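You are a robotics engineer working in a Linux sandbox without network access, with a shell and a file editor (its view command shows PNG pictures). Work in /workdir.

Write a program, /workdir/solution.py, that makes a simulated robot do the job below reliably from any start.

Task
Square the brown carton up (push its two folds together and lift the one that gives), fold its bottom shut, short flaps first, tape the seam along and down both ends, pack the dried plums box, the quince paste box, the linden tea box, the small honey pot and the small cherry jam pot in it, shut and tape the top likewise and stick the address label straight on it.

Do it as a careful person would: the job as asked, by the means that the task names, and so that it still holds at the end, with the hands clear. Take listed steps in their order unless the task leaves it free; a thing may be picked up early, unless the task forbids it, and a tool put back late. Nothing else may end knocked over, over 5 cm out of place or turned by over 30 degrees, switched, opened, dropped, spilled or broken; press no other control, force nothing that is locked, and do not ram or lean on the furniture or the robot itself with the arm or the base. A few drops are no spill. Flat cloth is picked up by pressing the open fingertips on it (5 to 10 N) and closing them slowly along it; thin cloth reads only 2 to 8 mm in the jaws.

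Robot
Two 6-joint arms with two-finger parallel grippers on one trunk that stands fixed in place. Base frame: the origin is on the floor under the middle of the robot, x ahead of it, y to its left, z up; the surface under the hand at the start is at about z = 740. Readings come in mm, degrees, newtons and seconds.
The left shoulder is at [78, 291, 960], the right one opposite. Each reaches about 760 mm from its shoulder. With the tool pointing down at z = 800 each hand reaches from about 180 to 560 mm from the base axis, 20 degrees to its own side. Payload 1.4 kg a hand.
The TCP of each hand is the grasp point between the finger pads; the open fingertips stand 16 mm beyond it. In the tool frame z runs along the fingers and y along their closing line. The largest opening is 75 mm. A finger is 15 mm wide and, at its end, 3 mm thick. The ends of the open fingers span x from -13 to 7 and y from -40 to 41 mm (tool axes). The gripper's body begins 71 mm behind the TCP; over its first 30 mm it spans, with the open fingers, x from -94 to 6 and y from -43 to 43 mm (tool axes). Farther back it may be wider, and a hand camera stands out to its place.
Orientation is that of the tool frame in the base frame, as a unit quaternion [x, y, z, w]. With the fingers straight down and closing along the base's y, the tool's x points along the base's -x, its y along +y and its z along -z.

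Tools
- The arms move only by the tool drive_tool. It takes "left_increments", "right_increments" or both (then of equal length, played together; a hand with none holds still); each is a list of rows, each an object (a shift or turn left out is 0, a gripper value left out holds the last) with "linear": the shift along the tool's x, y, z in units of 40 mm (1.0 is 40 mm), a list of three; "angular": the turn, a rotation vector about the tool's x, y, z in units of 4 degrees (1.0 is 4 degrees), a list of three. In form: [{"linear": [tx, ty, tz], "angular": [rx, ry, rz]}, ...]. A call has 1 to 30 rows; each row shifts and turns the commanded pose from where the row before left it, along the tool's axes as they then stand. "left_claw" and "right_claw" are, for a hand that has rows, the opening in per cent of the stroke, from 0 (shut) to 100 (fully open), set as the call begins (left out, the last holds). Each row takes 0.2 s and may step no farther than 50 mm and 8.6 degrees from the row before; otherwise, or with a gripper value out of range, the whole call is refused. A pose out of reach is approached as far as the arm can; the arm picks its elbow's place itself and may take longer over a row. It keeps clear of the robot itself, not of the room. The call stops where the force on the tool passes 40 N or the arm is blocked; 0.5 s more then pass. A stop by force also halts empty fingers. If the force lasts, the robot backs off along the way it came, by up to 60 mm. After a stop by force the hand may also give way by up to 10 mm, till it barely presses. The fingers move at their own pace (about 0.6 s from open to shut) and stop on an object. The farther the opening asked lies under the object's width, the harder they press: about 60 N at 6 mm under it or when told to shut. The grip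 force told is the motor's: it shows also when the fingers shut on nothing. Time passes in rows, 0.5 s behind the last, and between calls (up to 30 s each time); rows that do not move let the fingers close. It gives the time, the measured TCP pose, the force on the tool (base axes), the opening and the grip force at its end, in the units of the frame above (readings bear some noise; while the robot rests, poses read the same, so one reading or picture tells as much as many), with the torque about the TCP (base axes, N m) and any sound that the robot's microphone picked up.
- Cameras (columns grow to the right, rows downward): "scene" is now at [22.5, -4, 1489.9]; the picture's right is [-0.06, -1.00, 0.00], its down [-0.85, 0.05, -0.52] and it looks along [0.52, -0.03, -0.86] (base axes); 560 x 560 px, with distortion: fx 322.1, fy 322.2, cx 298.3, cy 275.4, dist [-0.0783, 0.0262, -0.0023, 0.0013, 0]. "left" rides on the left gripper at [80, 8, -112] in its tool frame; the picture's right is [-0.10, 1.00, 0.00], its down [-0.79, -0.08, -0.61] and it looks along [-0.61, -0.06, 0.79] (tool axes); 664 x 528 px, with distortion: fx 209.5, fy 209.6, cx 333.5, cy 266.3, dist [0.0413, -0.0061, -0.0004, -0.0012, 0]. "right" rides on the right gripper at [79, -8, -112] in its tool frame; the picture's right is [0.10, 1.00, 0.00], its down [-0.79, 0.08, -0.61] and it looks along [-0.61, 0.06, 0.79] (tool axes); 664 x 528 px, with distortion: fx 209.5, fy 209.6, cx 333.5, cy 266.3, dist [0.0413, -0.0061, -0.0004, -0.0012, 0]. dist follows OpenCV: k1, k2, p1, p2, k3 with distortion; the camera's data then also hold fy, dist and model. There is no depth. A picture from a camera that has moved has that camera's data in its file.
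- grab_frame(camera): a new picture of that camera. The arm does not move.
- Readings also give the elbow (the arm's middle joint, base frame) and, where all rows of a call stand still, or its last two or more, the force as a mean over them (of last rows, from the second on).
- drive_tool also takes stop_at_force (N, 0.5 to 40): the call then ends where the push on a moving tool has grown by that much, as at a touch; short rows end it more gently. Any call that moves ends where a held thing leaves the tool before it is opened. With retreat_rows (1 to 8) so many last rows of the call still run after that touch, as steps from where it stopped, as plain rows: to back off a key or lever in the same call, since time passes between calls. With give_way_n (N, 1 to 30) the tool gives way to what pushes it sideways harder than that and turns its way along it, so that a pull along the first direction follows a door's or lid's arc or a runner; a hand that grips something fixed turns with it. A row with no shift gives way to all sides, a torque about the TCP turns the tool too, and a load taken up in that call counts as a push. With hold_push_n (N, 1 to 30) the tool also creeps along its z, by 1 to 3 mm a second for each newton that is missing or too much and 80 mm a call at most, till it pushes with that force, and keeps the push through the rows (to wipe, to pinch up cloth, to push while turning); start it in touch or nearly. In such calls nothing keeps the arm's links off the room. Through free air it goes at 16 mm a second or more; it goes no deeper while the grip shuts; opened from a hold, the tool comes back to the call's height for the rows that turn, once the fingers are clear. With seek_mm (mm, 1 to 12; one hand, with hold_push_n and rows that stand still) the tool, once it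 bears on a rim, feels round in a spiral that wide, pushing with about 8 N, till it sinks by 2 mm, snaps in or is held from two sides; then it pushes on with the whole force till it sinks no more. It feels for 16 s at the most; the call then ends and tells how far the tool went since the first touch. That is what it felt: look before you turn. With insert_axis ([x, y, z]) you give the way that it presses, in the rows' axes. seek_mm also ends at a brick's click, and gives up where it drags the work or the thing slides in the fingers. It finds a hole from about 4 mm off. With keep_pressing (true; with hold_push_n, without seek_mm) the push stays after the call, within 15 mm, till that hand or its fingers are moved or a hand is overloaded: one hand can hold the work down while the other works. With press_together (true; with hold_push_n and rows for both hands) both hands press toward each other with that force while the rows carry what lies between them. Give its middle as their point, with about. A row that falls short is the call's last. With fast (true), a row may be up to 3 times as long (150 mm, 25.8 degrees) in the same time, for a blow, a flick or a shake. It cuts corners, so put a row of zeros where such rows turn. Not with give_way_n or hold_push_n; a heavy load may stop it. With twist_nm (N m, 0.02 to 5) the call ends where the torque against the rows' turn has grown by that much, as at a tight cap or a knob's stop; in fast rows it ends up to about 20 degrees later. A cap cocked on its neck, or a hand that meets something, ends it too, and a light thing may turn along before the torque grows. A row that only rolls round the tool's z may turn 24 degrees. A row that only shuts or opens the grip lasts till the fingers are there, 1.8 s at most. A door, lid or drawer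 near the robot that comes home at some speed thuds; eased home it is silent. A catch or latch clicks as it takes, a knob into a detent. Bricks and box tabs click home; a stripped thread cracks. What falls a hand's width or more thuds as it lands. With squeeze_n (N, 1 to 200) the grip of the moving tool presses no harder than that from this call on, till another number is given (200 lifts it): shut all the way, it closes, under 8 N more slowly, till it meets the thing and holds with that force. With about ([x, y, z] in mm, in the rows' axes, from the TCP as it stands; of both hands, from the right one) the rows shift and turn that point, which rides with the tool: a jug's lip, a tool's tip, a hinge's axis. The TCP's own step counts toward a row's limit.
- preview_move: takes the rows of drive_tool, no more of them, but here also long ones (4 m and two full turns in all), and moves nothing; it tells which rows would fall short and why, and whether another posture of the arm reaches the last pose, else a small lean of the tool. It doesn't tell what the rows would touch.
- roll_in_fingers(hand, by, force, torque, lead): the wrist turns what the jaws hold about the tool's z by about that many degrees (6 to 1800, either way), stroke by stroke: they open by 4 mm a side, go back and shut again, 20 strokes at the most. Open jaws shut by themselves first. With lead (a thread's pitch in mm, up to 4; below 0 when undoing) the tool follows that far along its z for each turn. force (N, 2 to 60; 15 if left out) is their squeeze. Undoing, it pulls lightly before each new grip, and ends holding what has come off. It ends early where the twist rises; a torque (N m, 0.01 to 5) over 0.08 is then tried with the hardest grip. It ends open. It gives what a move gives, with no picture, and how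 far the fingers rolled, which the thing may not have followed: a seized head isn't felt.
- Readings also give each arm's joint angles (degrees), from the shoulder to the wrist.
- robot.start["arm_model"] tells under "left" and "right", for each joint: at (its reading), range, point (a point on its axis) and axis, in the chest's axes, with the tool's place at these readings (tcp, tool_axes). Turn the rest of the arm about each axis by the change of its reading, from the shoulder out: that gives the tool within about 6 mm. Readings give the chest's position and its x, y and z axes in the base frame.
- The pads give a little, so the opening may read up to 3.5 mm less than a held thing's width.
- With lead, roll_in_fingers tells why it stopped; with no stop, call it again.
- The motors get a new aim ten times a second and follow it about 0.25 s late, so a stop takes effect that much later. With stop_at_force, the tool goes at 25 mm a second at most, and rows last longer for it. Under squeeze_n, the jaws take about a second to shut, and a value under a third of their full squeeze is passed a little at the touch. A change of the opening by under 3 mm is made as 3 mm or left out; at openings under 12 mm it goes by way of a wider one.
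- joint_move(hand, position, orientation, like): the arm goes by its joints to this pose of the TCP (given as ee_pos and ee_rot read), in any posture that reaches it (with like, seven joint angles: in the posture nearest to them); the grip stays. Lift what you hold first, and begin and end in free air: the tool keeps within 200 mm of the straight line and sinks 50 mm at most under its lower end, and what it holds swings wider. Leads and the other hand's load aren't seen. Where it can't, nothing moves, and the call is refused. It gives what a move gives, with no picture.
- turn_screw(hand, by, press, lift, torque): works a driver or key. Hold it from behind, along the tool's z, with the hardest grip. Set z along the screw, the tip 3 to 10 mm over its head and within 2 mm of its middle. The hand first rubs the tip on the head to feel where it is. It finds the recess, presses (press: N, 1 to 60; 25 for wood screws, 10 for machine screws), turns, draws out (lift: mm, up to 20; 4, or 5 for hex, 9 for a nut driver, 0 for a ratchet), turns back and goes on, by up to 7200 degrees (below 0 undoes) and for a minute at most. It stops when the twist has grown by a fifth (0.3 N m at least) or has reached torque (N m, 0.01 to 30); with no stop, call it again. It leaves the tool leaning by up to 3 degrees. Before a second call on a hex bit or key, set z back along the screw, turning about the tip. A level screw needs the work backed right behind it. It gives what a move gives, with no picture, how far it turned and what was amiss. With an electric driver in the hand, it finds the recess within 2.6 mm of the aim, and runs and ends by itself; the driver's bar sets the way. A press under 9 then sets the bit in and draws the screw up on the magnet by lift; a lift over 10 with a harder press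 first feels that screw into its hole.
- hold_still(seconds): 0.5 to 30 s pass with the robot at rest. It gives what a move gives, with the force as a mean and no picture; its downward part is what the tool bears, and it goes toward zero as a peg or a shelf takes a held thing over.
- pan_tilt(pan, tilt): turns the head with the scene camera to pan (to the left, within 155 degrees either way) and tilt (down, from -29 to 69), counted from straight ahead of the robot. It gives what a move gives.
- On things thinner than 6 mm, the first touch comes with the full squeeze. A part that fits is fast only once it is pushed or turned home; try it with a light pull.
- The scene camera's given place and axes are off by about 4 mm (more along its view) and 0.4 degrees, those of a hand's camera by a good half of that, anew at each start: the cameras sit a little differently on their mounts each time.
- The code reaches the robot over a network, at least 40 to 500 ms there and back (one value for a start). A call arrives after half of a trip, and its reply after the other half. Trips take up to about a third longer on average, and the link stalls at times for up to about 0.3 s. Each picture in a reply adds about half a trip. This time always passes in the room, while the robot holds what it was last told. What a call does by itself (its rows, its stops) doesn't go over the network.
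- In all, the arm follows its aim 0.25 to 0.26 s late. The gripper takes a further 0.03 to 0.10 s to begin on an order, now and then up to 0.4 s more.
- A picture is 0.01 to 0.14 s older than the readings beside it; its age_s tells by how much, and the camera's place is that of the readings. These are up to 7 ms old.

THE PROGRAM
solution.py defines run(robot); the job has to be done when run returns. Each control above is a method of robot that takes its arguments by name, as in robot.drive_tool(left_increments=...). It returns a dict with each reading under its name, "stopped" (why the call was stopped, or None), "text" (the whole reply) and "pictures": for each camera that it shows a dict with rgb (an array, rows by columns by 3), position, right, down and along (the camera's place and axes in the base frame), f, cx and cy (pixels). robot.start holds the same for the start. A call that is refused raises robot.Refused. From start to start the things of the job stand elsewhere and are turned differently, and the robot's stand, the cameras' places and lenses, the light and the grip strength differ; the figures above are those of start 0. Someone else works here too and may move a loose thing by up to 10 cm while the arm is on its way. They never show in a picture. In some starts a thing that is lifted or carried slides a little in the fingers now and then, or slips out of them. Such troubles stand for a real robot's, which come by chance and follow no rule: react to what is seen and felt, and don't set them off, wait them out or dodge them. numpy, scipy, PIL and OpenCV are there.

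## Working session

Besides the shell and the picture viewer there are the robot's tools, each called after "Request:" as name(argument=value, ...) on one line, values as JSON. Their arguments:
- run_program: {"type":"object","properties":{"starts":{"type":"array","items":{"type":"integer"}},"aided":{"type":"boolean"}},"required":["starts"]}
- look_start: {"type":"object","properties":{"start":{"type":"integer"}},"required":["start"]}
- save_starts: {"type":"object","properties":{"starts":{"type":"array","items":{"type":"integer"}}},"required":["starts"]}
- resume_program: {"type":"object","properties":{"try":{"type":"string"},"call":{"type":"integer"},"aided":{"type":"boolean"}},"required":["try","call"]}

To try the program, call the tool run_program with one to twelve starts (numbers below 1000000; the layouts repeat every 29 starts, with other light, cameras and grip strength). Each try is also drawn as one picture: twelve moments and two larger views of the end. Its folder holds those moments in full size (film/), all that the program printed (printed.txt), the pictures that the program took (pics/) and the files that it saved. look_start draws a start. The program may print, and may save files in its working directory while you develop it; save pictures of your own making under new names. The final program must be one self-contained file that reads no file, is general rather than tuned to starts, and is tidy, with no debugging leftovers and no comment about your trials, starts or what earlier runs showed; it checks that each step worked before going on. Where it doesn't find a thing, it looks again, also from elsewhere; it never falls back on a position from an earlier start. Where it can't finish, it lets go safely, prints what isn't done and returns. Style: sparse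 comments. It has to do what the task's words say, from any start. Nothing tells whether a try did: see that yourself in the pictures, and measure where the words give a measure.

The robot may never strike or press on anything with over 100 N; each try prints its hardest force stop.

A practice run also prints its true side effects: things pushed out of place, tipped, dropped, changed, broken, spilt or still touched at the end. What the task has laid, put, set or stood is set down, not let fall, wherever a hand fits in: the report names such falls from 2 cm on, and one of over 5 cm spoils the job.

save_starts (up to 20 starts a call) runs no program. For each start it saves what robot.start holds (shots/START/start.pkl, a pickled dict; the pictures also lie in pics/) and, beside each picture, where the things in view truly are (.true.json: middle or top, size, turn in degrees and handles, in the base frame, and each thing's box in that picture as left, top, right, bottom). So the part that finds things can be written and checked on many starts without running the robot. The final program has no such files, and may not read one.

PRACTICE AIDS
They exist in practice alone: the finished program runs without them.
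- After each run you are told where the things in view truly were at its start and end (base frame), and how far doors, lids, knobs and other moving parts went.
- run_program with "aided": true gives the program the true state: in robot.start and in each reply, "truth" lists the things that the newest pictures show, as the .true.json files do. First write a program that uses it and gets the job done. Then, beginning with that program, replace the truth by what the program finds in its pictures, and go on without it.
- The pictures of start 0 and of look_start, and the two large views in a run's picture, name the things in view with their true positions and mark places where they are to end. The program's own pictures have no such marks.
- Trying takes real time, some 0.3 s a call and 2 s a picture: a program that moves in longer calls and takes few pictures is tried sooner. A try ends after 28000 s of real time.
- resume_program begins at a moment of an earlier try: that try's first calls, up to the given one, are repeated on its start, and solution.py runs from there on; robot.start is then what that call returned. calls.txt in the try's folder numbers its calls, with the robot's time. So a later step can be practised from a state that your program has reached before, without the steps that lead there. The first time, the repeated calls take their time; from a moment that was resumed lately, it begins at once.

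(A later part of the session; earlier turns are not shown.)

```bash
cd /workdir; cat src/e_eyes.py
```

```text
from d_view import *


# ---------------------------------------------------------------- the things

def drum(x, y, radius, low, high):
    return [block(frame([x, y, (low + high) / 2], turn(Z, yaw)), [1.96 * radius, .53 * radius, high - low]) for yaw in range(0, 180, 30)]


class Thing:
    """Something that stands on the table. It is known by marks, blocks of one colour, and maybe by spots of another colour."""

    def __init__(self, name, tint, marks, body, yaws, second=None, weight=.8, middle=(0, 0, 20)):
        self.name, self.tint, self.marks, self.body, self.yaws, self.second = name, tint, marks, body, yaws, second
        self.size, self.weight, self.middle, self.round = body[0][1] * 2, weight, np.array(middle, float), len(yaws) == 1
        self.sign = second[0] if tint == 'any' else tint
        self.pose = self.doubted = self.set_aside = None


def packet(name, tint, length, width, height):
    body = [cuboid([-length / 2, -width / 2, 0], [length / 2, width / 2, height])]
    ring = [[x * (length / 2 - 1), y * (width / 2 - 1), height / 2] for x, y in itertools.product(np.linspace(-1, 1, 5), repeat=2) if max(abs(x), abs(y)) == 1]
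    return Thing(name, 'any', body, body, range(0, 180, 10), (tint, ring))


def pot(name, lid):
    ring = level(np.arange(0, 360, 20)) * 24 + Z * 40
    return Thing(name, 'white', drum(0, 0, 19, 42.5, 43.5), [cuboid([-25, -25, 0], [25, 25, 43])], [0], (lid, ring))


def all_things():
    """The goods come in the order of packing."""
    around = range(0, 360, 8)
    return (Thing('tape gun', 'red', [cuboid([-88, -10, 14.5], [40, 9, 43.5]), *drum(100, 26, 36.5, 53, 54)],
                  [cuboid([-88, -12, 14], [50, 12, 44]), cuboid([50, -24, 0], [150, 76, 56]), cuboid([150, -45, 0], [219, 5, 58])], around,
                  weight=4.5, middle=(76, 14, 34)),
            Thing('address label', 'white', [cuboid([-57, -38, 74.8], [57, 38, 75.2])],
                  [cuboid([-40, -60, 0], [86, 60, 75]), cuboid([-57, -38, 70], [0, 38, 75])], around,
                  ('slate', grid([45, 65, 75], [-50, -44, 44, 50], 73).reshape(-1, 3))),
            packet('dried plums box', 'purple', 85, 52, 36), packet('linden tea box', 'green', 75, 50, 40),
            pot('honey pot', 'yellow'), pot('cherry jam pot', 'red'), packet('quince paste box', 'yellow', 75, 48, 28))


LEAFLET = [block(frame(axes=turn(Y, 28)) @ frame([1, 0, 149]), [2, 420, 298])]
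LOOK_UP = unit([0, -.37, 1])      # the middle of what the fingers leave clear of a hand camera's picture
ATTITUDES = np.concatenate([turn(level(way), lean) @ DOWN @ turn(Z, np.arange(0, 360, 15))
                            for lean in range(0, 85, 12) for way in np.arange(0, 360, 360 / max(1, round(lean / 2.6)))])
PARKED = np.array([-60., -10, 85, 78, 90, 0])


# ---------------------------------------------------------------- looking

def diverse(postures, start, count):
    """Some of the postures that differ most, in an order that is short to go through."""
    scaled, picked = postures / [20, 20, 25, 25, 20, 50], []
    for _ in range(min(count, len(postures))):
        picked.append(np.linalg.norm(scaled[:, None] - scaled[picked], axis=-1).min(1).argmax() if picked else
                      np.abs(scaled - scaled.mean(0)).sum(1).argmin())
    while picked:
        start = postures[picked.pop(np.abs(postures[picked] - start).max(1).argmin())]
        yield start


class Eyes(Mover):
    def __init__(self, robot):
        super().__init__(robot)
        self.greens, self.head, self.head_error, self.table, self.leaflet = {}, None, np.zeros(6), None, None
        self.scene = None, None
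        self.gun, self.label, *self.goods = all_things()
        self.base, self.opening, self.box, self.sealed = None, 2, None, False
        self.angles, self.seen = dict.fromkeys(FLAPS, 0.), dict.fromkeys(FLAPS, 0.)

    def look(self, camera='scene'):
        if camera != 'scene':
            self.wait(.5)
        elif self.scene[0] is self.reply:
            return self.scene[1]
        picture = self.robot.grab_frame(camera=camera)['pictures'][camera]
        balls = [arm.balls(arm.q)[0] for arm in self.arms.values() if arm.side != camera]
        if camera == 'scene':
            pose = nudge(camera_pose(picture), self.head_error)
        else:
            arm = self.arms[camera]
            pose, hand = arm.pose @ arm.lens, np.vstack([hand_balls(arm.width), arm.load])
            hand = hand[np.linalg.norm(hand[:, :3] - arm.lens[:3, 3], axis=1) > 70]
            balls.append(np.c_[apply(arm.pose, hand[:, :3]), hand[:, 3]])
        view = View(picture, pose, np.vstack(balls), self.greens.get(camera))
        self.greens[camera] = view.green
        if camera == 'scene':
            self.scene = self.reply, view
        return view

    def seek(self, name, finder, hands=True):
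        """Hands pictures to the finder until it finds something: with the head turned this way and that, then from the hands."""
        for pan, tilt in (0, 56), (14, 52), (-14, 60):
            if (pan, tilt) != self.head:
                self.take(self.robot.pan_tilt(pan=pan, tilt=tilt))
                self.head = pan, tilt
            found = finder(self.look())
            if found is not None:
                return found
        for y in (400, -400, 150, -150) if hands else ():
            arm = self.left if y > 0 else self.right
            for q in diverse(self.outlooks(arm, [self.table[0][0, 3] - 120, y, TABLE], 330, 450), arm.aim, 2):
                self.travel(arm, q)
                found = finder(self.look(arm.side))
                if found is not None:
                    return found
        raise Trouble('%s is not in view' % name)

    def park(self, *arms):
        for arm in arms or sorted(self.arms.values(), key=lambda arm: -arm.goal[2, 3]):
            if np.abs(arm.aim - PARKED).max() > 3:
                self.travel(arm, PARKED, pace=8)

    def outlooks(self, arm, target, near=260, far=400, scatter=(30, 50, 0)):
        """Joint angles from which the hand's camera has a clear look at a place."""
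        axes = ATTITUDES[ATTITUDES[:, 2, 2] < -.5]
        axes = axes[self.dice.integers(len(axes), size=3000)]
        sight = axes @ arm.lens[:3, :3] @ LOOK_UP
        eyes = target + self.dice.normal(size=(3000, 3)) * scatter - sight * self.dice.uniform(near, far, (3000, 1))
        q, reach = arm.joints(tip_at(eyes, axes, arm.lens[:3, 3]))
        q = q[(reach > 8) & (sight[:, 2] < -.65)][:500]
        return q[self.room(arm, q, 35) > 0] if len(q) else q

    def find_flat(self, view):
        found = []
        for _, middle, _ in patches(view, 'card', 50000, TABLE + 8, self.tabletop(view)):
            _, *guess = search(view, FLAT_FOOT, 'card', middle, 100, 12.5, range(0, 180, 4))
            for yaw in 0, 180:
                values, share = fit([view], lambda v: moved(stand(*v), FLAT), np.add(guess, [0, 0, yaw]), [30, 30, 10], 'card', (8, 5, 3, 2))
                slots = apply(stand(*values), grid([-110, -95, -80, -65, 65, 80, 95, 110], 35 + np.arange(-9, 10), 12))
                light = np.nanmean(view.at(view.colour, slots)[..., 2], 0)
                found.append((share + np.median(light) - light[5:-5].min(), stand(*values)))
        score, pose = max(found, key=lambda f: f[0], default=(0, None))
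        return pose if score > .6 else None

    def tabletop(self, view, margin=0):
        return view.cover([(self.table[0], self.table[1] + [margin, margin, 0])])

    def find_table(self, view):
        spots = grid(np.arange(100, 1200, 5), np.arange(-900, 900, 5), TABLE)
        top = (view.at(view.tint('table') * view.clear, spots, 0) > .5).astype(np.uint8)
        top = cv2.morphologyEx(top, cv2.MORPH_OPEN, np.ones((13, 13)))
        parts = ndimage.label(top)[0]
        points = spots[(np.bincount(parts.ravel())[parts] > 1500) & (top > 0)][:, :2]
        if len(points) < 8000:
            return None
        middle, size, yaw = cv2.minAreaRect(points.astype(np.float32))
        size = size if abs(wrap(yaw, 180)) < 45 else size[::-1]
        self.table = block(stand(*middle, wrap(yaw, 90)), [*size, 1])
        self.blocks['table'] = [block(self.table[0] @ frame(-Z * 50), [*size, 100])]
        return True

    def find_leaflet(self, view):
        lower = [(LEAFLET[0][0] @ frame([0, 0, -99]), np.array([1, 210, 50]))]
        middle = apply(self.table[0], [80, 0, 0])[:2]
        _, *guess = max(search(view, lower, 'white', middle + [0, y], 140, 14, range(-24, 25, 4), 'table') for y in (-140, 140))
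        values, share = fit([view], lambda v: moved(stand(*v), LEAFLET), guess, [10, 10, 3], 'white', (4, 3, 2))
        if share < .25:
            return None
        self.leaflet = stand(*values)
        self.blocks['leaflet'] = moved(self.leaflet, [(LEAFLET[0][0] @ frame([30, 0, 0]), LEAFLET[0][1] + [30, 0, 0])])
        return True

    def match(self, view, thing, middle, spread):
        """How well the thing matches the view at the best pose near a place, and that pose."""
        def second(pose):
            return view.at(view.tint(thing.second[0]), apply(pose, thing.second[1]), 0).mean() if thing.second else 1

        score, *guess = search(view, thing.marks, thing.tint, middle, spread, max(3, spread / 5), thing.yaws)
        values, share = fit([view], lambda v: moved(stand(*v), thing.marks), guess, [6, 6, 6], thing.tint, (4, 3, 2), step=5)
        pose = max((stand(*values) @ frame(axes=turn(Z, yaw)) for yaw in (0, 180)), key=second)
        score = search(view, thing.marks, thing.tint, pose[:2, 3], 0, 1, [spot(pose)[2]])[0]
        return (score + share) / 2 * min(1, second(pose) * 4), pose

    def find(self, view, thing):
        """The thing's pose, near its last place or anywhere on the table."""
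        if thing.pose is not None:
            score, pose = self.match(view, thing, thing.pose[:2, 3], 15)
            if score > .55:
                return pose
        taken = [b for name, blocks in self.blocks.items() if name not in (thing.name, 'table', 'leaflet', 'things') for b in blocks]
        region = self.tabletop(view, 20) * (1 - view.cover(moved(self.leaflet, LEAFLET)))
        area = thing.marks[0][1][:2].prod() * 4 * (3 if thing.round else 1)
        height = TABLE + thing.marks[0][0][2, 3] + thing.marks[0][1][2] / 2
        tries = [self.match(view, thing, middle, 90 if thing is self.gun else 20)
                 for size, middle, _ in patches(view, thing.sign, area * .3, height, region)[:9] if size < area * 5]
        tries = [(score, pose) for score, pose in tries if all(box_distance(np.r_[apply(pose, thing.middle), 0], *b) > 0 for b in taken)]
        score, pose = max(tries, key=lambda t: t[0], default=(0, None))
        return pose if score > .45 else None

    def place(self, thing, pose):
        thing.pose = pose
        self.blocks[thing.name] = [] if pose is None else moved(pose, thing.body)

    def see(self, *things):
        """Brings the places of things up to date, from one picture where it can."""
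        self.park()
        view = self.look()
        for thing in things:
            pose = self.find(view, thing)
            self.place(thing, self.seek('the ' + thing.name, lambda other: self.find(other, thing)) if pose is None else pose)

    def confirm(self, arm, thing):
        """A last look with the hand that is about to take the thing."""
        score, pose = self.match(self.look(arm.side), thing, thing.pose[:2, 3], 12)
        step = spot(pose) - spot(thing.pose)
        step[2] = 0 if thing.round else wrap(step[2], 180)
        if score > .45 and abs(step[2]) < 12:
            self.place(thing, stand(*(spot(thing.pose) + step)))
        elif thing.doubted is None or np.linalg.norm(thing.doubted - thing.pose[:2, 3]) > 10:
            thing.doubted = thing.pose[:2, 3]
            raise Trouble('the %s is not where it was' % thing.name)

    def locate(self, model, guesses, spread, tint='card'):
        """The values of a model of the carton, x, y and yaw first, that fit the picture best; the first guess is the likeliest."""
        def refine(view, values):
            for inner, reaches in (False, (12, 8, 5)), (True, (5, 3, 2)):
                values, share = fit([view], model, values, spread, tint, reaches, inner=inner, worth=80)
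            return misses(view, model(values), tint), share, values

        def finder(view):
            fits = []
            for guess in np.array(guesses, float):
                found = refine(view, guess)
                if found[1] < .75:
                    shape = moved(inverse(stand(*guess[:3])), model(guess))
                    _, *place = search(view, shape, tint, guess[:2], 132, 12, guess[2] + np.arange(-42, 43, 7))
                    found = max(found, refine(view, np.r_[place, guess[3:]]), key=lambda f: f[1])
                if found[1] > .55:
                    fits.append((found[0] + 6 * bool(fits), found[2]))
            return min(fits, key=lambda f: f[0], default=(0, None))[1]

        self.park()
        return self.seek('the carton', finder, hands=False)

    def see_tube(self):
        """The lying carton: where its lower wall is, and how far it is open."""
        guesses = [[*spot(self.base), angle] for angle in sorted({self.opening, 3, 25, 50, 90}, key=lambda a: abs(a - self.opening))]
        *place, self.opening = self.locate(lambda v: tube(stand(*v[:3]), v[3]), guesses, [20, 20, 8, 12])
        self.base = stand(*place)
        if self.opening < 8:
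            self.base, self.opening = self.seek('the flat carton', self.find_flat) @ LOWER_WALL, 2
        self.blocks['carton'] = tube(self.base, self.opening)

    def see_box(self):
        """The standing carton and its flaps; one that was to be folded may have stayed as it was."""
        def model(values):
            box = stand(*values[:3], height)
            box[:3, 1] += box[:3, 0] * np.radians(values[3])
            if self.sealed:
                return solid(box)
            return panels(box, dict(zip(FLAPS, values[4:]))) + [block(box @ frame(-Z * 49), [226, 156, 6])] * int(height < ON_FLAPS)

        height, changed = self.box[2, 3], [flap for flap in FLAPS if abs(self.angles[flap] - self.seen[flap]) > 20]
        options = itertools.product(*[(self.angles[flap], self.seen[flap])[:1 + (flap in changed and not self.sealed)] for flap in FLAPS])
        values = self.locate(model, [[*spot(self.box), 0, *angles] for angles in options], [20, 20, 8, 1.5, 10, 10, 10, 10])
        self.note(stand(*values[:3], height), {flap: angle for flap, angle in zip(FLAPS, values[4:]) if abs(angle - self.angles[flap]) > 4})
        self.seen = dict(self.angles)

    def note(self, box, angles=()):
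        self.box = box
        self.angles.update(angles)
        self.blocks['carton'] = solid(box, FLAP * np.cos(np.radians(np.clip(min(self.angles.values()), 0, 90))))

    def calibrate(self, views, readings, flat):
        """Fits the arms' and cameras' errors to views of the flat carton: the scene camera's, then each hand's at its joint readings."""
        arms = list(self.arms.values())
        lenses, head = [arm.lens for arm in arms], views[0].pose

        def cameras(values):
            self.head_error, poses = values[3:9], [nudge(head, values[3:9])]
            for arm, lens, (offset, mount, base) in zip(arms, lenses, values[9:].reshape(2, 3, 6)):
                arm.offset, arm.lens = offset, lens @ nudge(np.eye(4), mount)
                place, astray = arm.nominal([[5, 20, 100, 60, 90, 5] + offset * k for k in (0, 1)])[:, :3, 3]
                arm.base = nudge(frame(place), base) @ frame(-astray)
                poses += list(arm.forward(readings[arm] + arm.slack(readings[arm])) @ arm.lens)
            return poses

        spread = np.r_[20, 20, 5, 4, 4, 5, .4, .4, .4, np.tile([.5, .8, .6, 3.5, 2, 4, 2.5, 2.5, 3, .25, .25, .25, 3, 3, 3, .25, .8, .3], 2)]
        values, share = fit(views, lambda v: moved(stand(*v[:3]), FLAT), np.r_[spot(flat), np.zeros(42)], spread, 'card',
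                            (45, 30, 20, 12, 8, 5, 4, 3), cameras, worth=25, step=12)
        cameras(values if share > .6 else values * 0)
        for arm in arms:
            arm.aim = arm.q
        return stand(*values[:3]) if share > .6 else None

    def survey(self):
        """Finds the table and calibrates on the flat carton."""
        self.blocks['things'] = [cuboid([150, -700, TABLE], [900, 700, TABLE + 80])]
        self.blocks['leaflet'] = [block(frame([560, 0, TABLE], turn(Y, 35)) @ frame([50, 0, 170]), [100, 900, 340])]
        self.park()
        self.seek('the table', lambda view: self.find_table(view) and self.find_leaflet(view), hands=False)
        for _ in range(3):
            flat, views, readings = self.seek('the flat carton', self.find_flat, hands=False), [], {}
            for arm in self.arms.values():
                for q in diverse(self.outlooks(arm, flat[:3, 3]), arm.aim, 9):
                    self.travel(arm, q, pace=8)
                    views.append(self.look(arm.side))
                    readings.setdefault(arm, []).append(arm.read_q)
                self.park(arm)
            views.insert(0, self.look())
            again = self.find_flat(views[0])
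            if again is not None and np.abs(gap(flat, again)).max() < 5:
                flat = self.calibrate(views, {arm: np.array(q) for arm, q in readings.items()}, again)
                if flat is not None:
                    self.base = flat @ LOWER_WALL
                    self.blocks['carton'] = tube(self.base, self.opening)
                    self.see(self.gun, self.label, *sorted(self.goods, key=lambda thing: thing.round))
                    del self.blocks['things']
                    return True
        raise Trouble('the cameras do not agree on the flat carton')
```

```bash
cd /workdir; cat src/f_plan.py src/g_hands.py
```

```text
from e_eyes import *


# ---------------------------------------------------------------- planning

ROOMY, GOOD = 22, 11      # room, roughly in mm to spare
EASY, UNEASE = np.array([0, 30, 90, 20, 90, 0]), np.array([0, .005, .005, .01, .015, .005])
CELL, ORIGIN = 4, np.array([0, -900])
CHART = grid(np.arange(0, 1100, CELL), np.arange(-900, 900, CELL), TABLE, 0)


def around(wish, reach=(150, 180, 30)):
    """Places (x, y, yaw) about a wished one, and their costs."""
    offsets = ways(*[np.arange(-r, r + 1, step) for r, step in zip(reach, (15, 15, 6))]).T
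    return wish + offsets, np.linalg.norm(offsets * [1, 1, 2.5], axis=1)


def screen(point, normal, thick=16):
    """An upright partition that keeps two hands apart."""
    return block(frame(point + Z * 200, turn(Z, heading(normal))), [thick, 420, 600])


def blend(axes, marks, values):
    return Slerp(marks, Rotation.from_matrix(axes))(np.clip(values, marks[0], marks[-1])).as_matrix()


class Planner(Eyes):
    def clearance(self, arm, q, near, ignore, excuse):
        """The hand works close to the near blocks, and may touch them with what lies within excuse of its tip. Near balls are the other arm."""
        balls = arm.balls(q)
        away = np.linalg.norm((hand_balls(arm.width)[:, :3] - TIP)[:, ::2], axis=1)
        spare = np.r_[np.full(LINK_BALLS, 4), np.interp(away, [0, 80], [16, 6]), np.full(len(arm.load), 24)]
        excused = spare + np.pad(99 * (away < excuse), (LINK_BALLS, len(arm.load)))
        room = [self.self_room(arm, q) * 3 + 6, self.distance(balls, (*ignore, 'table')), (box_distance(balls, *self.blocks['table'][0]) + spare).min(-1)]
        room += [(box_distance(balls, *b) + excused).min(-1) if isinstance(b, tuple) else ball_distance(balls, b) - 25 for b in near]
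        return np.min(room, 0)

    def pick(self, arm, stages, cost=0., ignore=('carton',), excuse=10, width=0, **state):
        """The room of the best way through some stages, and its index. A stage is (a tool pose for each way, what is near)."""
        q, reach = arm.joints(np.reshape(np.broadcast_arrays(*[poses for poses, _ in stages]), (len(stages), -1, 4, 4)))
        room = np.minimum(reach.min(0) * 1.5, ROOMY) - 99 * (np.abs(np.diff(q, axis=0)).max((0, 2), initial=0) > 100)
        cost = cost + np.abs(q - EASY).mean(0) @ UNEASE

        def loss(ways):
            return (ROOMY - room[ways]) ** 2 / 20 + cost[ways]

        order = np.argsort(loss(slice(None)))
        best, least = order[0], np.inf
        with arm.as_if(**state):
            for some in np.split(order[room[order] > -2][:700], range(8, 700, 50)):
                for row, (_, near), arm.width in zip(q, stages, np.broadcast_to(width, len(stages))):
                    some = some[loss(some) < least]
                    if len(some):
                        room[some] = np.minimum(room[some], self.clearance(arm, row[some], near, ignore, excuse))
                if len(some) and loss(some).min() < least:
                    best, least = some[loss(some).argmin()], loss(some).min()
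        return room[best], best

    def stroke(self, arm, keys):
        """Room and tool axes for the closed tip at each key (a place, what is near), turning as little as it can."""
        layers, total = [], 0
        for place, near in keys:
            q, reach = arm.joints(tip_at(place, ATTITUDES))
            some = np.flatnonzero((reach > 1) & (ATTITUDES[:, 2, 2] < -.45))
            if not len(some):
                return -99, None
            with arm.as_if(width=0):
                room = np.minimum(np.minimum(reach[some] * 1.5, ROOMY), self.clearance(arm, q[some], near, ('carton',), 10))
            kept = np.argsort(2 * np.abs(q[some] - EASY) @ UNEASE - room)[:400]
            some, room, before = some[kept], room[kept], None
            if layers:
                change = np.linalg.norm((q[some, None] - layers[-1][1]) * [1, 1, 1, 1, 1, .6], axis=-1)
                steps = total + (change / 15) ** 2
                before, total = steps.argmin(1), steps.min(1)
            total = total + (ROOMY - room) ** 2 / 10
            layers.append((some, q[some], before, room))
        index, axes, least = total.argmin(), [], ROOMY
        for some, _, before, room in layers[::-1]:
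            axes.insert(0, ATTITUDES[some[index]])
            least, index = min(least, room[index]), None if before is None else before[index]
        return least, np.array(axes)

    def balls_at(self, arm, poses, **state):
        with arm.as_if(**state):
            return arm.balls(arm.joints(poses)[0])

    def gauge(self, body, ignore, overhang, reserved=()):
        """A function that tells how far a body, stood at places (x, y, yaw), keeps from other things and from the table's edge."""
        blocks = [b for name, blocks in self.blocks.items() if name not in (*ignore, 'table') for b in blocks] + list(reserved)
        pose, half = self.table
        chart = overhang - box_distance(CHART, pose, half + Z * 999)
        for pose, half in blocks:
            chart = np.minimum(chart, box_distance(CHART + [0, 0, max(0, pose[2, 3] - half[2] - TABLE), 0], pose, half))
        points = np.vstack([apply(pose, ways(*[np.linspace(-h, h, int(h / 14) + 2) for h in half[:2]], [0]).T) for pose, half in body])

        def leeway(places):
            x, y, yaw = np.reshape(places, (-1, 3)).T
            spots = np.c_[x, y][:, None] + points[:, :2] @ turn(Z, -yaw)[:, :2, :2]
            cells = np.clip(np.rint((spots - ORIGIN) / CELL).astype(int), 0, np.array(chart.shape) - 1)
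            return chart[cells[..., 0], cells[..., 1]].min(1)

        return leeway

    def site(self, leeway, places, cost, judge, tries=50):
        """The cheapest free place where the judge finds good room, or else the roomiest: its room and its pose."""
        free = leeway(places)
        places = places[free > 4][np.argsort((cost + 3 * np.clip(30 - free, 0, None))[free > 4])]
        best = (-99, None)
        for count in range(tries):
            if not len(places) or best[0] >= GOOD - count * 4 / tries:
                break
            room = judge(stand(*places[0]))
            best = max(best, (room, stand(*places[0])), key=lambda b: b[0])
            places = places[np.linalg.norm((places - places[0]) * [1, 1, 2.5], axis=1) > np.clip((GOOD - room) * 2.5, 20, 60)]
        return best

    def way(self, leeway, start, end):
        """Places along a free way from one pose to another, in short steps."""
        start, end = spot(start), spot(end)
        end[2] = start[2] + wrap(end[2] - start[2])
        vias = start + (end - start) * self.dice.uniform(size=(600, 3)) + self.dice.normal(size=(600, 3)) * [50, 50, 8]
        vias[0] = (start + end) / 2
        lengths = np.linalg.norm(np.array([vias - start, vias - end]) * [1, 1, 2.5], axis=-1)
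        least, best = np.minimum(leeway([start, end]) - 1, 10), (-np.inf, None)
        for i in np.argsort(lengths.sum(0)):
            steps = (lengths[:, i] // 7 + 2).astype(int)
            places = np.vstack([np.linspace(start, vias[i], steps[0]), np.linspace(vias[i], end, steps[1])[1:]])
            spare = (leeway(places) - np.minimum(10, np.minimum(least[0] + np.arange(len(places)), least[1] + np.arange(len(places))[::-1]))).min()
            best = max(best, (spare, places), key=lambda b: b[0])
            if spare >= 0:
                break
        if best[0] < -14:
            raise Trouble('no free way for the carton')
        return best[1]
from f_plan import *


# ---------------------------------------------------------------- taking, putting and sliding things

STAND_OFF, PINCH_WIDTH = 55, 46


def grasps(thing):
    """Tool poses in the thing's frame as the fingers arrive and once they have turned it square, and their costs."""
    if thing.weight > 2:
        along, lean = ways((12, 4, -4, -12), (35, 28, 42, 50, 20, 12, 4))
        poses = frame(xyz(along, 0, 26), turn(Y, -lean) @ DOWN)
        return poses, poses, np.abs(along - 12) * .3 + np.abs(lean - 35) * .1
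    yaw, lean, sway, twist = ways(range(0, 360, 15 if thing.round else 180), range(0, 51, 10), (0, -8, 8, -16, 16), [0] if thing.round else (0, -12, 12, -24, 24))
    place, pad = Z * (thing.size[2] - 9), [-3, 0, 3]
    arriving = tip_at(place, turn(Z, yaw + twist) @ turn(Y, -lean) @ turn(X, sway) @ DOWN, pad)
    return arriving, tip_at(place, turn(Z, yaw) @ turn(Y, -lean) @ DOWN, pad), np.abs(lean - 10) * .08 + np.abs(sway) * .3 + np.abs(twist) * .25


def pinches(ends_only=False):
    """Pinches of a long flap, in its frame: at its ends, and from above."""
    end, slant, flip, radius = ways((-1, 1), range(40, 111, 10), (0, 180), (58, 46))
    ends = frame(xyz(97 * end, 0, radius), turn(Y, slant * end) @ DOWN @ turn(Z, flip))
    along, slant, flip = ways((0, -45, 45), range(-45, 46, 15), (0, 180))
    return ends if ends_only else np.concatenate([frame(xyz(along, 0, 50), turn(Y, slant) @ DOWN @ turn(Z, flip)), ends])


def pressing(leans):
    """Tool axes that set the end of the fingers, which grips, on a level face."""
    yaw, lean, sway = ways(range(0, 360, 15), leans, (0, -12, 12))
    return turn(Z, yaw) @ turn(Y, -lean) @ turn(X, sway) @ DOWN, np.abs(lean) * .05 + np.abs(sway) * .15


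def enough(room, what):
    if room < 0:
        raise Trouble('there is no room to ' + what)


class Hands(Planner):
    def __init__(self, robot):
        super().__init__(robot)
        self.reserved = []

    def arm_for(self, thing):
        return self.right if thing.round or thing is self.gun else self.left

    def reach(self, arm, pose, opening, mm=STAND_OFF, thing=None):
        """To a pose along the fingers; where it is a thing's, after a last look at that."""
        self.grip(arm, opening, squeeze_n=200)
        self.come(arm, back(pose, mm))
        if thing:
            grasp = inverse(thing.pose) @ pose
            self.confirm(arm, thing)
            pose = thing.pose @ grasp
            self.slide(arm, back(pose, mm * .6))
        self.slide(arm, pose, mm=8)
        self.settle(arm)
        return pose

    def release(self, arm, opening, mm=STAND_OFF):
        self.grip(arm, opening, squeeze_n=200)
        arm.hold(None)
        self.slide(arm, back(arm.goal, mm))

    def lean_on(self, arm, first, last):
        """Changes the force with which the hand presses down, where it is."""
        self.push((arm, [arm.goal] * 4, np.outer(np.linspace(first, last, 5)[1:], -Z)))

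    def plan_taking(self, thing, pose, tools, cost=0., ignore=()):
        stages = [(back(pose @ tools, mm), moved(pose, thing.body)) for mm in (STAND_OFF, 0)] + [(lifted(pose @ tools, 45), [])]
        return self.pick(self.arm_for(thing), stages, cost, (thing.name, *ignore), excuse=35, width=75 - 19 * (thing is self.gun))

    def choose_grasp(self, thing, tools, squared, cost=0.):
        room, way = self.plan_taking(thing, thing.pose, tools, cost)
        enough(room, 'take the ' + thing.name)
        return tools[way], squared[way]

    def take_up(self, thing, tool, grasp):
        arm, gun = self.arm_for(thing), thing is self.gun
        pose = self.reach(arm, thing.pose @ tool, 56 if gun else 75, thing=thing)
        self.grip(arm, 0, squeeze_n=200 if gun else 15)
        arm.hold(thing, grasp)
        self.place(thing, None)
        self.check_held(arm, pose @ inverse(grasp))
        self.slide(arm, lifted(pose, 15), mm=4)
        self.slide(arm, lifted(pose, 45))
        self.check_held(arm, pose @ inverse(grasp))

    def check_held(self, arm, last=None):
        thing = arm.thing
        if not -7 < arm.width - thing.size[1] < 5:
            self.place(thing, stand(*spot(arm.pose @ inverse(arm.grasp) if last is None else last)))
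            arm.hold(None)
            raise Trouble('the %s is not in the hand' % thing.name)

    def put_down(self, arm, pose):
        thing, tool = arm.thing, pose @ arm.grasp
        self.come(arm, lifted(tool, 40))
        self.check_held(arm)
        self.slide(arm, lifted(tool, 8), lifted(tool, -2), mm=5)
        arm.weight = 0
        self.push((arm, [tool] * 3))
        self.place(thing, pose)
        self.release(arm, min(75, arm.width + 24))

    def free_site(self, thing, places, cost, needs, ignore=()):
        """A place where the thing can be set down and taken with each of some sets of grasps."""
        def judge(pose):
            return min(self.plan_taking(thing, pose, tools, ignore=ignore)[0] for tools in needs)

        arm = self.arm_for(thing)
        for tools in needs:
            if tools.ndim == 2:
                fits = np.minimum(*[arm.joints(lifted(stand(*places.T) @ tools, mm))[1] for mm in (0, 45)]) > 7
                places, cost = places[fits], cost[fits]
        leeway = self.gauge(thing.body, (thing.name, *ignore), 25 if thing is self.gun else -10, self.reserved)
        room, pose = self.site(leeway, places, cost, judge, 100)
        enough(room, 'set the %s down' % thing.name)
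        return pose

    def drag(self, arms, places, height, holds, near=(), ignore=('carton',)):
        """Slides something along places, or as far as the hands can, with their tips pressing on it at one of the sets of points."""
        axes, cost = pressing((-12, 0, 12, 24, 32) + (38, 44) * (len(arms) == 1))
        best = (-99,)
        for share, hold in itertools.product((1, .6, .35), holds):
            poses = stand(*places[:max(2, int(len(places) * share))].T, height)
            points = (poses[:, :3, :3] @ np.transpose(hold)).transpose(2, 0, 1) + poses[:, :3, 3]
            points = points[np.argsort(-points[..., 1].mean(1))]
            keys = [(0, 30)] + [(k, 0) for k in np.linspace(0, len(poses) - 1, 7).astype(int)]
            nears = [moved(poses[k], near) + [screen(points[:, k].mean(0), points[0, k] - points[-1, k])] * (len(arms) - 1) for k, _ in keys]
            picks = [self.pick(arm, [(tip_at(own[k] + Z * up, axes), blocks) for (k, up), blocks in zip(keys, nears)], cost, ignore, width=0)
                     for arm, own in zip(arms, points)]
            best = max(best, (min(picks)[0] + share * 4, points, [axes[way] for _, way in picks]), key=lambda b: b[0])
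            if min(picks)[0] >= GOOD - 2:
                break
        enough(best[0] - 4, 'slide the ' + ignore[0])
        paths = [(arm, tip_at(own, way)) for arm, own, way in zip(arms, *best[1:])]
        for arm, path in paths:
            self.grip(arm, 0)
            self.come(arm, lifted(path[0], 30))
        self.push(*[(arm, line(arm.goal, path[0], 6)) for arm, path in paths])
        self.push(*[(arm, [path[0]] * 3, np.outer([2, 5, 7], -Z)) for arm, path in paths])
        moves = []
        for arm, path in paths:
            ahead = np.gradient(path[:, :3, 3], axis=0)
            moves.append((arm, path, ahead / (np.linalg.norm(ahead, axis=1, keepdims=True) + .5) * 4 - Z * 7))
        self.push(*moves)
        self.push(*[(arm, [path[-1]] * 3, np.outer([5, 2, 0], -Z)) for arm, path in paths])
        self.push(*[(arm, line(path[-1], lifted(path[-1], 30))) for arm, path in paths])
        return stand(*places[len(paths[0][1]) - 1])

    def coax(self, thing):
        """Slides a thing that the fingers cannot get round to where they can."""
        def judge(pose):
            if leeway(np.linspace(here, spot(pose), 12)).min() < min(leeway(here)[0] - 3, 6):
                return -10
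            return min(self.plan_taking(thing, frame(short * (thing.pose - pose)[:3, 3]) @ pose, grasps(thing)[0])[0] for short in (0, .3))

        here, leeway = spot(thing.pose), self.gauge(thing.body, [thing.name], -10)
        room, goal = self.site(leeway, *around(here, (120, 120, 0)), judge, 80)
        enough(room, 'take the ' + thing.name)
        holds = [[(x, 0, 0)] for x in (0, 12, -12)]
        self.place(thing, self.drag([self.arm_for(thing)], np.linspace(here, spot(goal), 16), TABLE + thing.size[2], holds, ignore=[thing.name]))

    def pinch(self, arm, pose, opening=PINCH_WIDTH, mm=45):
        self.reach(arm, pose, opening, mm)
        if not 1.2 < self.grip(arm, 0) < 7:
            raise Trouble('the fingers have missed the flap')

    def carry(self, places):
        """Slides the open carton along places, or as far as a hand can, by one of its long flaps."""
        grips, best = pinches(), (-99,)
        for share, flap, arm in itertools.product((1, .6, .35), LONG_FLAPS[::-1], self.arms.values()):
            boxes = stand(*places[:max(2, int(len(places) * share))].T, self.box[2, 3])
            stages = [(back(flap_frame(boxes[k], flap, self.angles[flap]) @ grips, mm), panels(boxes[k], self.angles))
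                      for k, mm in ((0, 45), (0, 0), (len(boxes) // 2, 0), (-1, 0), (-1, 45))]
            room, way = self.pick(arm, stages, np.abs(grips[:, 0, 3]) * .03, width=[36, 36, 3, 36, 36])
            best = max(best, (room + share * 4, arm, flap_frame(boxes, flap, self.angles[flap]) @ grips[way], boxes[-1]), key=lambda b: b[0])
            if room >= GOOD - 2:
                break
        room, arm, path, box = best
        enough(room - 4, 'move the carton')
        self.pinch(arm, path[0])
        self.push((arm, [*lifted(path, 2), path[-1]]))
        self.note(box)
        self.settle(arm, times=2)
        self.release(arm, PINCH_WIDTH, 45)

    def ready(self, plan, wish, reach=(150, 180, 30)):
        """Moves the standing carton till the plan has room, and gives the plan's details."""
        height, leeway = self.box[2, 3] - TABLE, self.gauge(FOOT, ['carton'], 15, self.reserved)
        for least in 9, 5, 3, 3, -99:
            room, *details = plan(self.box)
            fit = min(room, leeway(spot(self.box))[0] + 12)
            if fit >= least:
                break
            better, goal = self.site(leeway, *around(wish, reach), lambda pose: plan(lifted(pose, height))[0])
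            if better < fit + 2:
                break
            places = self.way(self.gauge(FOOT, ['carton'], 30), self.box, goal)
            if self.sealed:
                pairs = [[(x, y, 0), (-x, -y, 0)] for x, y in ((90, 0), (85, 45), (85, -45))]
                body = [cuboid(-OUTSIDE - Z * OUTSIDE, OUTSIDE * [1, 1, 0])]
                self.note(lifted(self.drag([self.left, self.right], places, self.box[2, 3] + OUTSIDE[2], pairs, body), height))
            else:
                self.carry(places)
            self.see_box()
        enough(room, 'work on the carton')
        return details
```

```bash
cd /workdir; cat src/h_folding.py
```

```text
from g_hands import *


# ---------------------------------------------------------------- squaring, standing up and folding

HANGING = 68      # how steeply the carton hangs from a flap
CREASE_TIME = 10      # seconds that a crease is held so that it sets
STROKE = np.array([0, 30, 60, 90, 115, 135])
LONG_FOLD, LONG_REST = 76, 43


def stopping(base, angle, out=0., up=0.):
    """The left hand at the fold that stays on the table."""
    place = xyz(0, 113 + out, up + np.interp(angle, [60, 115], [-2, 0]))
    return base @ tip_at(place, turn(X, -np.interp(angle, [60, 120], [30, 58])) @ DOWN, Z * 15)


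def lifting(base, angle, out=0., up=0.):
    """The right hand at the fold that gives."""
    axes = turn(X, np.interp(angle, [30, 90], [6, -18])) @ turn(Y, -np.interp(angle, [10, 70], [0, 20])) @ DOWN
    place = xyz(0, -110 - out, 6 + up) + turn(X, -angle) @ -Y * 150
    return base @ tip_at(place, axes, xyz(0, 6, np.interp(angle, [2, 60], [3, 5])))


def overfolding(base, angle, out=0.):
    """The right hand on the short wall, pushing the carton past square so that it springs back to square."""
    place = np.array([0, -110, 2]) + turn(X, -angle) @ [0, -128, -2 - out]
    return base @ tip_at(place, turn(X, np.interp(angle, [90, 110, 150], [18, 35, 25])) @ turn(Y, -20) @ DOWN, Z * 15)


def squeezing(base, angle):
    """The right hand's force, along the diagonal so that the carton does not tip."""
    diagonal = 220 * Y - turn(X, -angle) @ -Y * 150
    size = np.interp(angle, [8, 17, 30, 45, 60, 90], [22, 15, 8.5, 5.5, 4.2, 3.2]) / np.linalg.norm(diagonal, axis=-1)
    return (diagonal * size[..., None] + xyz(0, 0, -np.interp(angle, [20, 60, 90], [0, 1.2, 6]))) @ base[:3, :3].T


def raising(base, goal, share):
    """The upper bottom flap's frame as the carton is swung up (share 0 to 1), set on an edge and tipped upright at goal (1 to 2)."""
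    tilt, bend = np.interp(share, [0, 1, 2], [0, HANGING, 90]), np.interp(share, [0, .35, 1, 2], [22, 11, 9, -10])
    start, end = spot(base), spot(goal) - [0, 0, 90]
    end[2] = start[2] + wrap(end[2] - start[2])
    edge = np.array([HALF[2] + FLAP, 0, -OUTSIDE[1]])
    end[:2] += level(end[2])[:2] * (-(turn(Y, HANGING) @ edge)[0] - OUTSIDE[1])
    x, y, yaw = np.moveaxis(start + np.multiply.outer(np.minimum(share, 1), end - start), -1, 0)
    tipping = (turn(Y, np.minimum(tilt, HANGING)) @ edge)[..., 0]
    lift = np.interp(share, [0, .3, .8, 1, 2], [0, 14, 14, -2, 0])
    return stand(x, y, yaw) @ frame(xyz(tipping, 0, lift), turn(Y, tilt)) @ frame([-HALF[2], 0, HALF[1]] - edge, turn(Y, bend))


def raising_pinches():
    along, slant, flip, hinge = ways((-20, 0, 20), range(-40, 41, 10), (0, 180), (26, 34, 42))
    return frame(xyz(-hinge, along, 0), turn(Z, slant) @ pointing(X, -Z) @ turn(Z, flip)), np.abs(slant) * .08 + np.abs(along) * .03 + hinge * .15


def bars(flap):
    """The hand's slanted edge laid across both short flaps."""
    sway, yaw = ways(range(-40, 41, 5), (-10, 0, 10))
    return tip_at([62, -16 * flap[1], 47], turn(Z, yaw) @ turn(X, sway) @ turn(Y, -52.5) @ DOWN @ turn(Z, 180), [-8, 0, 14])


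class Folder(Hands):
    def plan_squaring(self, base):
        angles = 2, 30, 60, 90
        left = [(stopping(base, *key), []) for key in ((2, 6, 40), (2,), (128,), (110, 12, 4), (110, 22, 45))]
        right = [(lifting(base, 2, 12, 40), [])] + [(lifting(base, a), []) for a in angles] + [(overfolding(base, a), []) for a in (90, 128)]
        room = min(self.pick(arm, stages, width=0)[0] for arm, stages in ((self.left, left), (self.right, right)))
        return min(room, self.plan_raising(base, base @ stand(-20, 0, 90, 0), [0, .5])[0] + 2) if room > 0 else room

    def lay_out(self):
        """Slides the flat carton to where both hands can work on it."""
        leeway = self.gauge(FLAT_FOOT, ['carton'], 70)
        for least in 8, 6, 4, 3, 3:
            flat = self.base @ inverse(LOWER_WALL)
            room = min(self.plan_squaring(self.base), leeway(spot(flat))[0] + 20) - 99 * (abs(spot(flat)[2]) > 20)
            if room >= least or self.opening > 8:
                return
            better, goal = self.site(leeway, *around([450, -70, 0], (150, 150, 12)), lambda pose: self.plan_squaring(pose @ LOWER_WALL))
            if better < room + 2:
                break
            enough(better, 'square the carton up')
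            pairs = [[(x, y, 0), (-x, -y, 0)] for x, y in ((0, 150), (85, 125), (-85, 125), (105, 70), (-105, 70), (105, 0))]
            self.base = self.drag([self.left, self.right], self.way(self.gauge(FLAT_FOOT, ['carton'], 110), flat, goal), TABLE + 9, pairs) @ LOWER_WALL
            self.see_tube()
        enough(room, 'square the carton up')

    def square_up(self):
        self.see_tube()
        if self.opening > 84:
            return True
        self.lay_out()
        base, start, left, right, down = self.base, self.opening, self.left, self.right, -Z * 4

        def both(angles, poses, forces, share=1.):
            self.push((left, stopping(base, angles), down - forces * [share, share, 0]), (right, poses, forces), most=30, rest=0)

        for arm, place, out in (left, stopping, 6), (right, lifting, 12):
            self.grip(arm, 0)
            self.come(arm, place(base, start, out, 40))
            self.slide(arm, place(base, start, out, 2), mm=8)
            self.settle(arm, times=2)
        self.push((left, [stopping(base, start, 6)] * 3, np.outer([.4, .7, 1], down)))
        closing = np.linspace(1, 0, 6)[1:]
        self.push((left, stopping(base, start, closing * 6), down), (right, lifting(base, start, closing * 12)))
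        angles = np.full(10, start)
        both(angles, lifting(base, angles), np.outer(np.linspace(.1, 1, 10), squeezing(base, start)))
        angles = np.r_[3:11, 11:31:1.5, 32:91:2]
        angles = angles[angles >= start]
        both(angles, lifting(base, angles), squeezing(base, angles))
        poses = line(right.goal, overfolding(base, 90), 5, 4)
        both(np.full(len(poses), 90), poses, np.tile(base[:3, 1] * 3.3, (len(poses), 1)))
        angles = np.arange(92, 129, 2)
        forces = (turn(X, -angles) @ xyz(0, np.interp(angles, [92, 128], [0, 2.5]), np.interp(angles, [90, 175], [3.3, 5.5]))[..., None])[..., 0]
        both(angles, overfolding(base, angles), forces @ base[:3, :3].T, .7)
        self.wait(CREASE_TIME)
        self.opening, angles = 92, np.arange(126, 79, -3)
        self.push((left, stopping(base, np.maximum(angles, 110), np.linspace(0, 12, len(angles)), 4)), (right, overfolding(base, angles, 3)))
        self.blocks['carton'] = tube(base, self.opening)
        self.push(*[(arm, line(arm.goal, frame(base[:3, 1] * out + Z * 40) @ arm.goal)) for arm, out in ((left, 10), (right, -30))])

    def plan_raising(self, base, goal, shares=(0, .35, .7, 1, 2)):
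        grips, cost = raising_pinches()
        stages = [(raising(base, goal, share) @ grips, []) for share in shares]
        lying = [(pose, half + [8, 0, 0]) for pose, half in tube(base, 90)]
        stages = [(back(stages[0][0], mm), lying) for mm in (75, 0)] + stages[1:] + [(back(stages[-1][0], 60), [])]
        options = [(*self.pick(arm, stages, cost, width=70), arm) for arm in (self.right, self.left)]
        room, way, arm = max(options, key=lambda option: option[0])
        return room, arm, grips[way]

    def stand_up(self):
        if self.box is not None:
            try:
                self.see_box()
                return True
            except Trouble:
                self.box = None
        self.see_tube()
        if self.opening < 78:
            return self.square_up() and False
        base = self.base @ frame(-Y * HALF[1] * 2 * np.cos(np.radians(self.opening)))
        room, goal = self.site(self.gauge(FOOT, ['carton'], 0), *around([400, -70, 98]), lambda pose: self.plan_raising(base, pose)[0])
        enough(room, 'stand the carton up')
        _, arm, grip = self.plan_raising(base, goal)
        first = raising(base, goal, 0) @ grip
        self.reach(arm, lifted(first, -1), 74, 75)
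        self.push((arm, line(arm.goal, first, 1)[:3]), **{arm.side + '_claw': 0})
        if not 1.2 < self.grip(arm, 0) < 7:
            raise Trouble('the fingers have missed the flap')
        self.push((arm, raising(base, goal, np.r_[np.linspace(0, 1, 20)[1:], np.linspace(1, 2, 12)]) @ grip))
        self.note(lifted(goal, ON_FLAPS - TABLE))
        self.release(arm, 60, 60)

    def plan_short(self, box):
        plans = []
        for arm, flap in zip(self.arms.values(), SHORT_FLAPS):
            keys = [(apply(flap_frame(box, flap, angle), [0, 4, 55] if angle else [0, 26, 70]),
                     [*panels(box, {**self.angles, **dict.fromkeys(SHORT_FLAPS, angle)}), screen(box[:3, 3], box[:3, 0])]) for angle in STROKE]
            plans.append(self.stroke(arm, keys))
            if plans[-1][0] < 0:
                break
        return min(room for room, _ in plans) + 3, [axes for _, axes in plans]

    def fold_short(self):
        """Both short flaps at once and well past flat, as they spring back."""
        self.see_box()
        if min(self.angles[flap] for flap in SHORT_FLAPS) > 55:
            return True
        axes, = self.ready(self.plan_short, [400, -50, 95])
        box, deepest = self.box, 135 if self.box[2, 3] == ON_FLAPS else 128

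        def both(angles, out, force):
            for arm, flap, own in zip(self.arms.values(), SHORT_FLAPS, axes):
                faces = flap_frame(box, flap, np.array(angles, float))
                places = (faces @ frame(xyz(0, 4 + out, 55)))[..., :3, 3]
                yield arm, tip_at(places, blend(own, STROKE, angles)), -faces[:, :3, 1] * np.reshape(force, (-1, 1))

        first = min(0, *self.angles.values())
        for arm, poses, _ in both([first], 30, 0):
            self.grip(arm, 0)
            self.come(arm, poses[0])
        self.push(*both([first] * 5, np.linspace(24, 0, 5), 0))
        angles = np.r_[first:deepest:3, [deepest] * 4]
        self.push(*both(angles, 0, np.interp(angles, [0, 45, deepest - 1, deepest], [.5, 2, 2, 5])))
        self.note(box, dict.fromkeys(SHORT_FLAPS, 78))
        self.push(*both(np.linspace(deepest, 50, 16), 5, 0))
        self.push(*[(arm, line(arm.goal, frame(Z * 50 + box[:3, 0] * SIGN[arm.side] * 30) @ arm.goal)) for arm in self.arms.values()])

    def plan_long(self, box, flap):
        """The left hand turns the flap by its end; while the other long flap is still up, the right holds the short ones down."""
        grips, angles = pinches(ends_only=True), {**self.angles, **dict.fromkeys(SHORT_FLAPS, 88)}
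        stages = [(back(flap_frame(box, flap, angle) @ grips, mm), panels(box, {**angles, flap: angle}))
                  for angle, mm in ((self.angles[flap], 50), (self.angles[flap], 0), (36, 0), (LONG_FOLD, 0), (LONG_REST, 50))]
        room, way = self.pick(self.left, stages, (grips[:, 2, 3] < 50) * 2., width=[36, 30, 3, 3, 30])
        if room < 0 or max(self.angles[other] for other in LONG_FLAPS) > 25:
            return room, grips[way], None
        holds, left = box @ bars(flap), self.balls_at(self.left, np.array([poses[way] for poses, _ in stages[1:3]]), width=3)
        near = [*panels(box, {**angles, flap: 30})[6:], *left]
        spare, hold = self.pick(self.right, [(holds, near), (lifted(holds, 45), near), (frame(Z * 100 - box[:3, 0] * 25) @ holds, near)], excuse=0, width=0)
        return min(room, spare + 2), grips[way], holds[hold]

    def fold_long(self, flap, wish):
        self.see_box()
        if self.angles[flap] > 25:
            return True
        grip, bar = self.ready(lambda box: self.plan_long(box, flap), wish)
        box, left, right, start = self.box, self.left, self.right, self.angles[flap]

        def turning(first, last):
            faces = flap_frame(box, flap, np.linspace(first, last, int((last - first) / 3) + 2)[1:])
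            poses, force = faces @ grip, -Z * 8
            torques = np.cross(faces[:, :3, 3] - poses[:, :3, 3], force) + faces[:, :3, 0] * 250
            self.push((left, poses, np.c_[np.tile(force, (len(poses), 1)), torques]))

        self.pinch(left, flap_frame(box, flap, start) @ grip, mm=50)
        if bar is not None:
            above, heights = frame(Z * 100 - box[:3, 0] * 25) @ bar, np.arange(40, -1, -4)
            self.grip(right, 0)
            self.come(right, above)
            self.slide(right, lifted(bar, 45))
            self.settle(right)
            self.push((right, lifted(bar, heights), np.outer(np.interp(heights, [0, 35], [5, 0]), -Z)))
        turning(start, 36)
        if bar is not None:
            self.slide(right, lifted(bar, 45), above)
            self.park(right)
        turning(36, LONG_FOLD)
        self.push((left, flap_frame(box, flap, np.linspace(LONG_FOLD, LONG_REST, 8)) @ grip))
        self.seen.update(dict.fromkeys(SHORT_FLAPS, 86))
        self.note(box, {**dict.fromkeys(SHORT_FLAPS, 86), flap: LONG_REST - 3})
        self.release(left, PINCH_WIDTH, 50)
```

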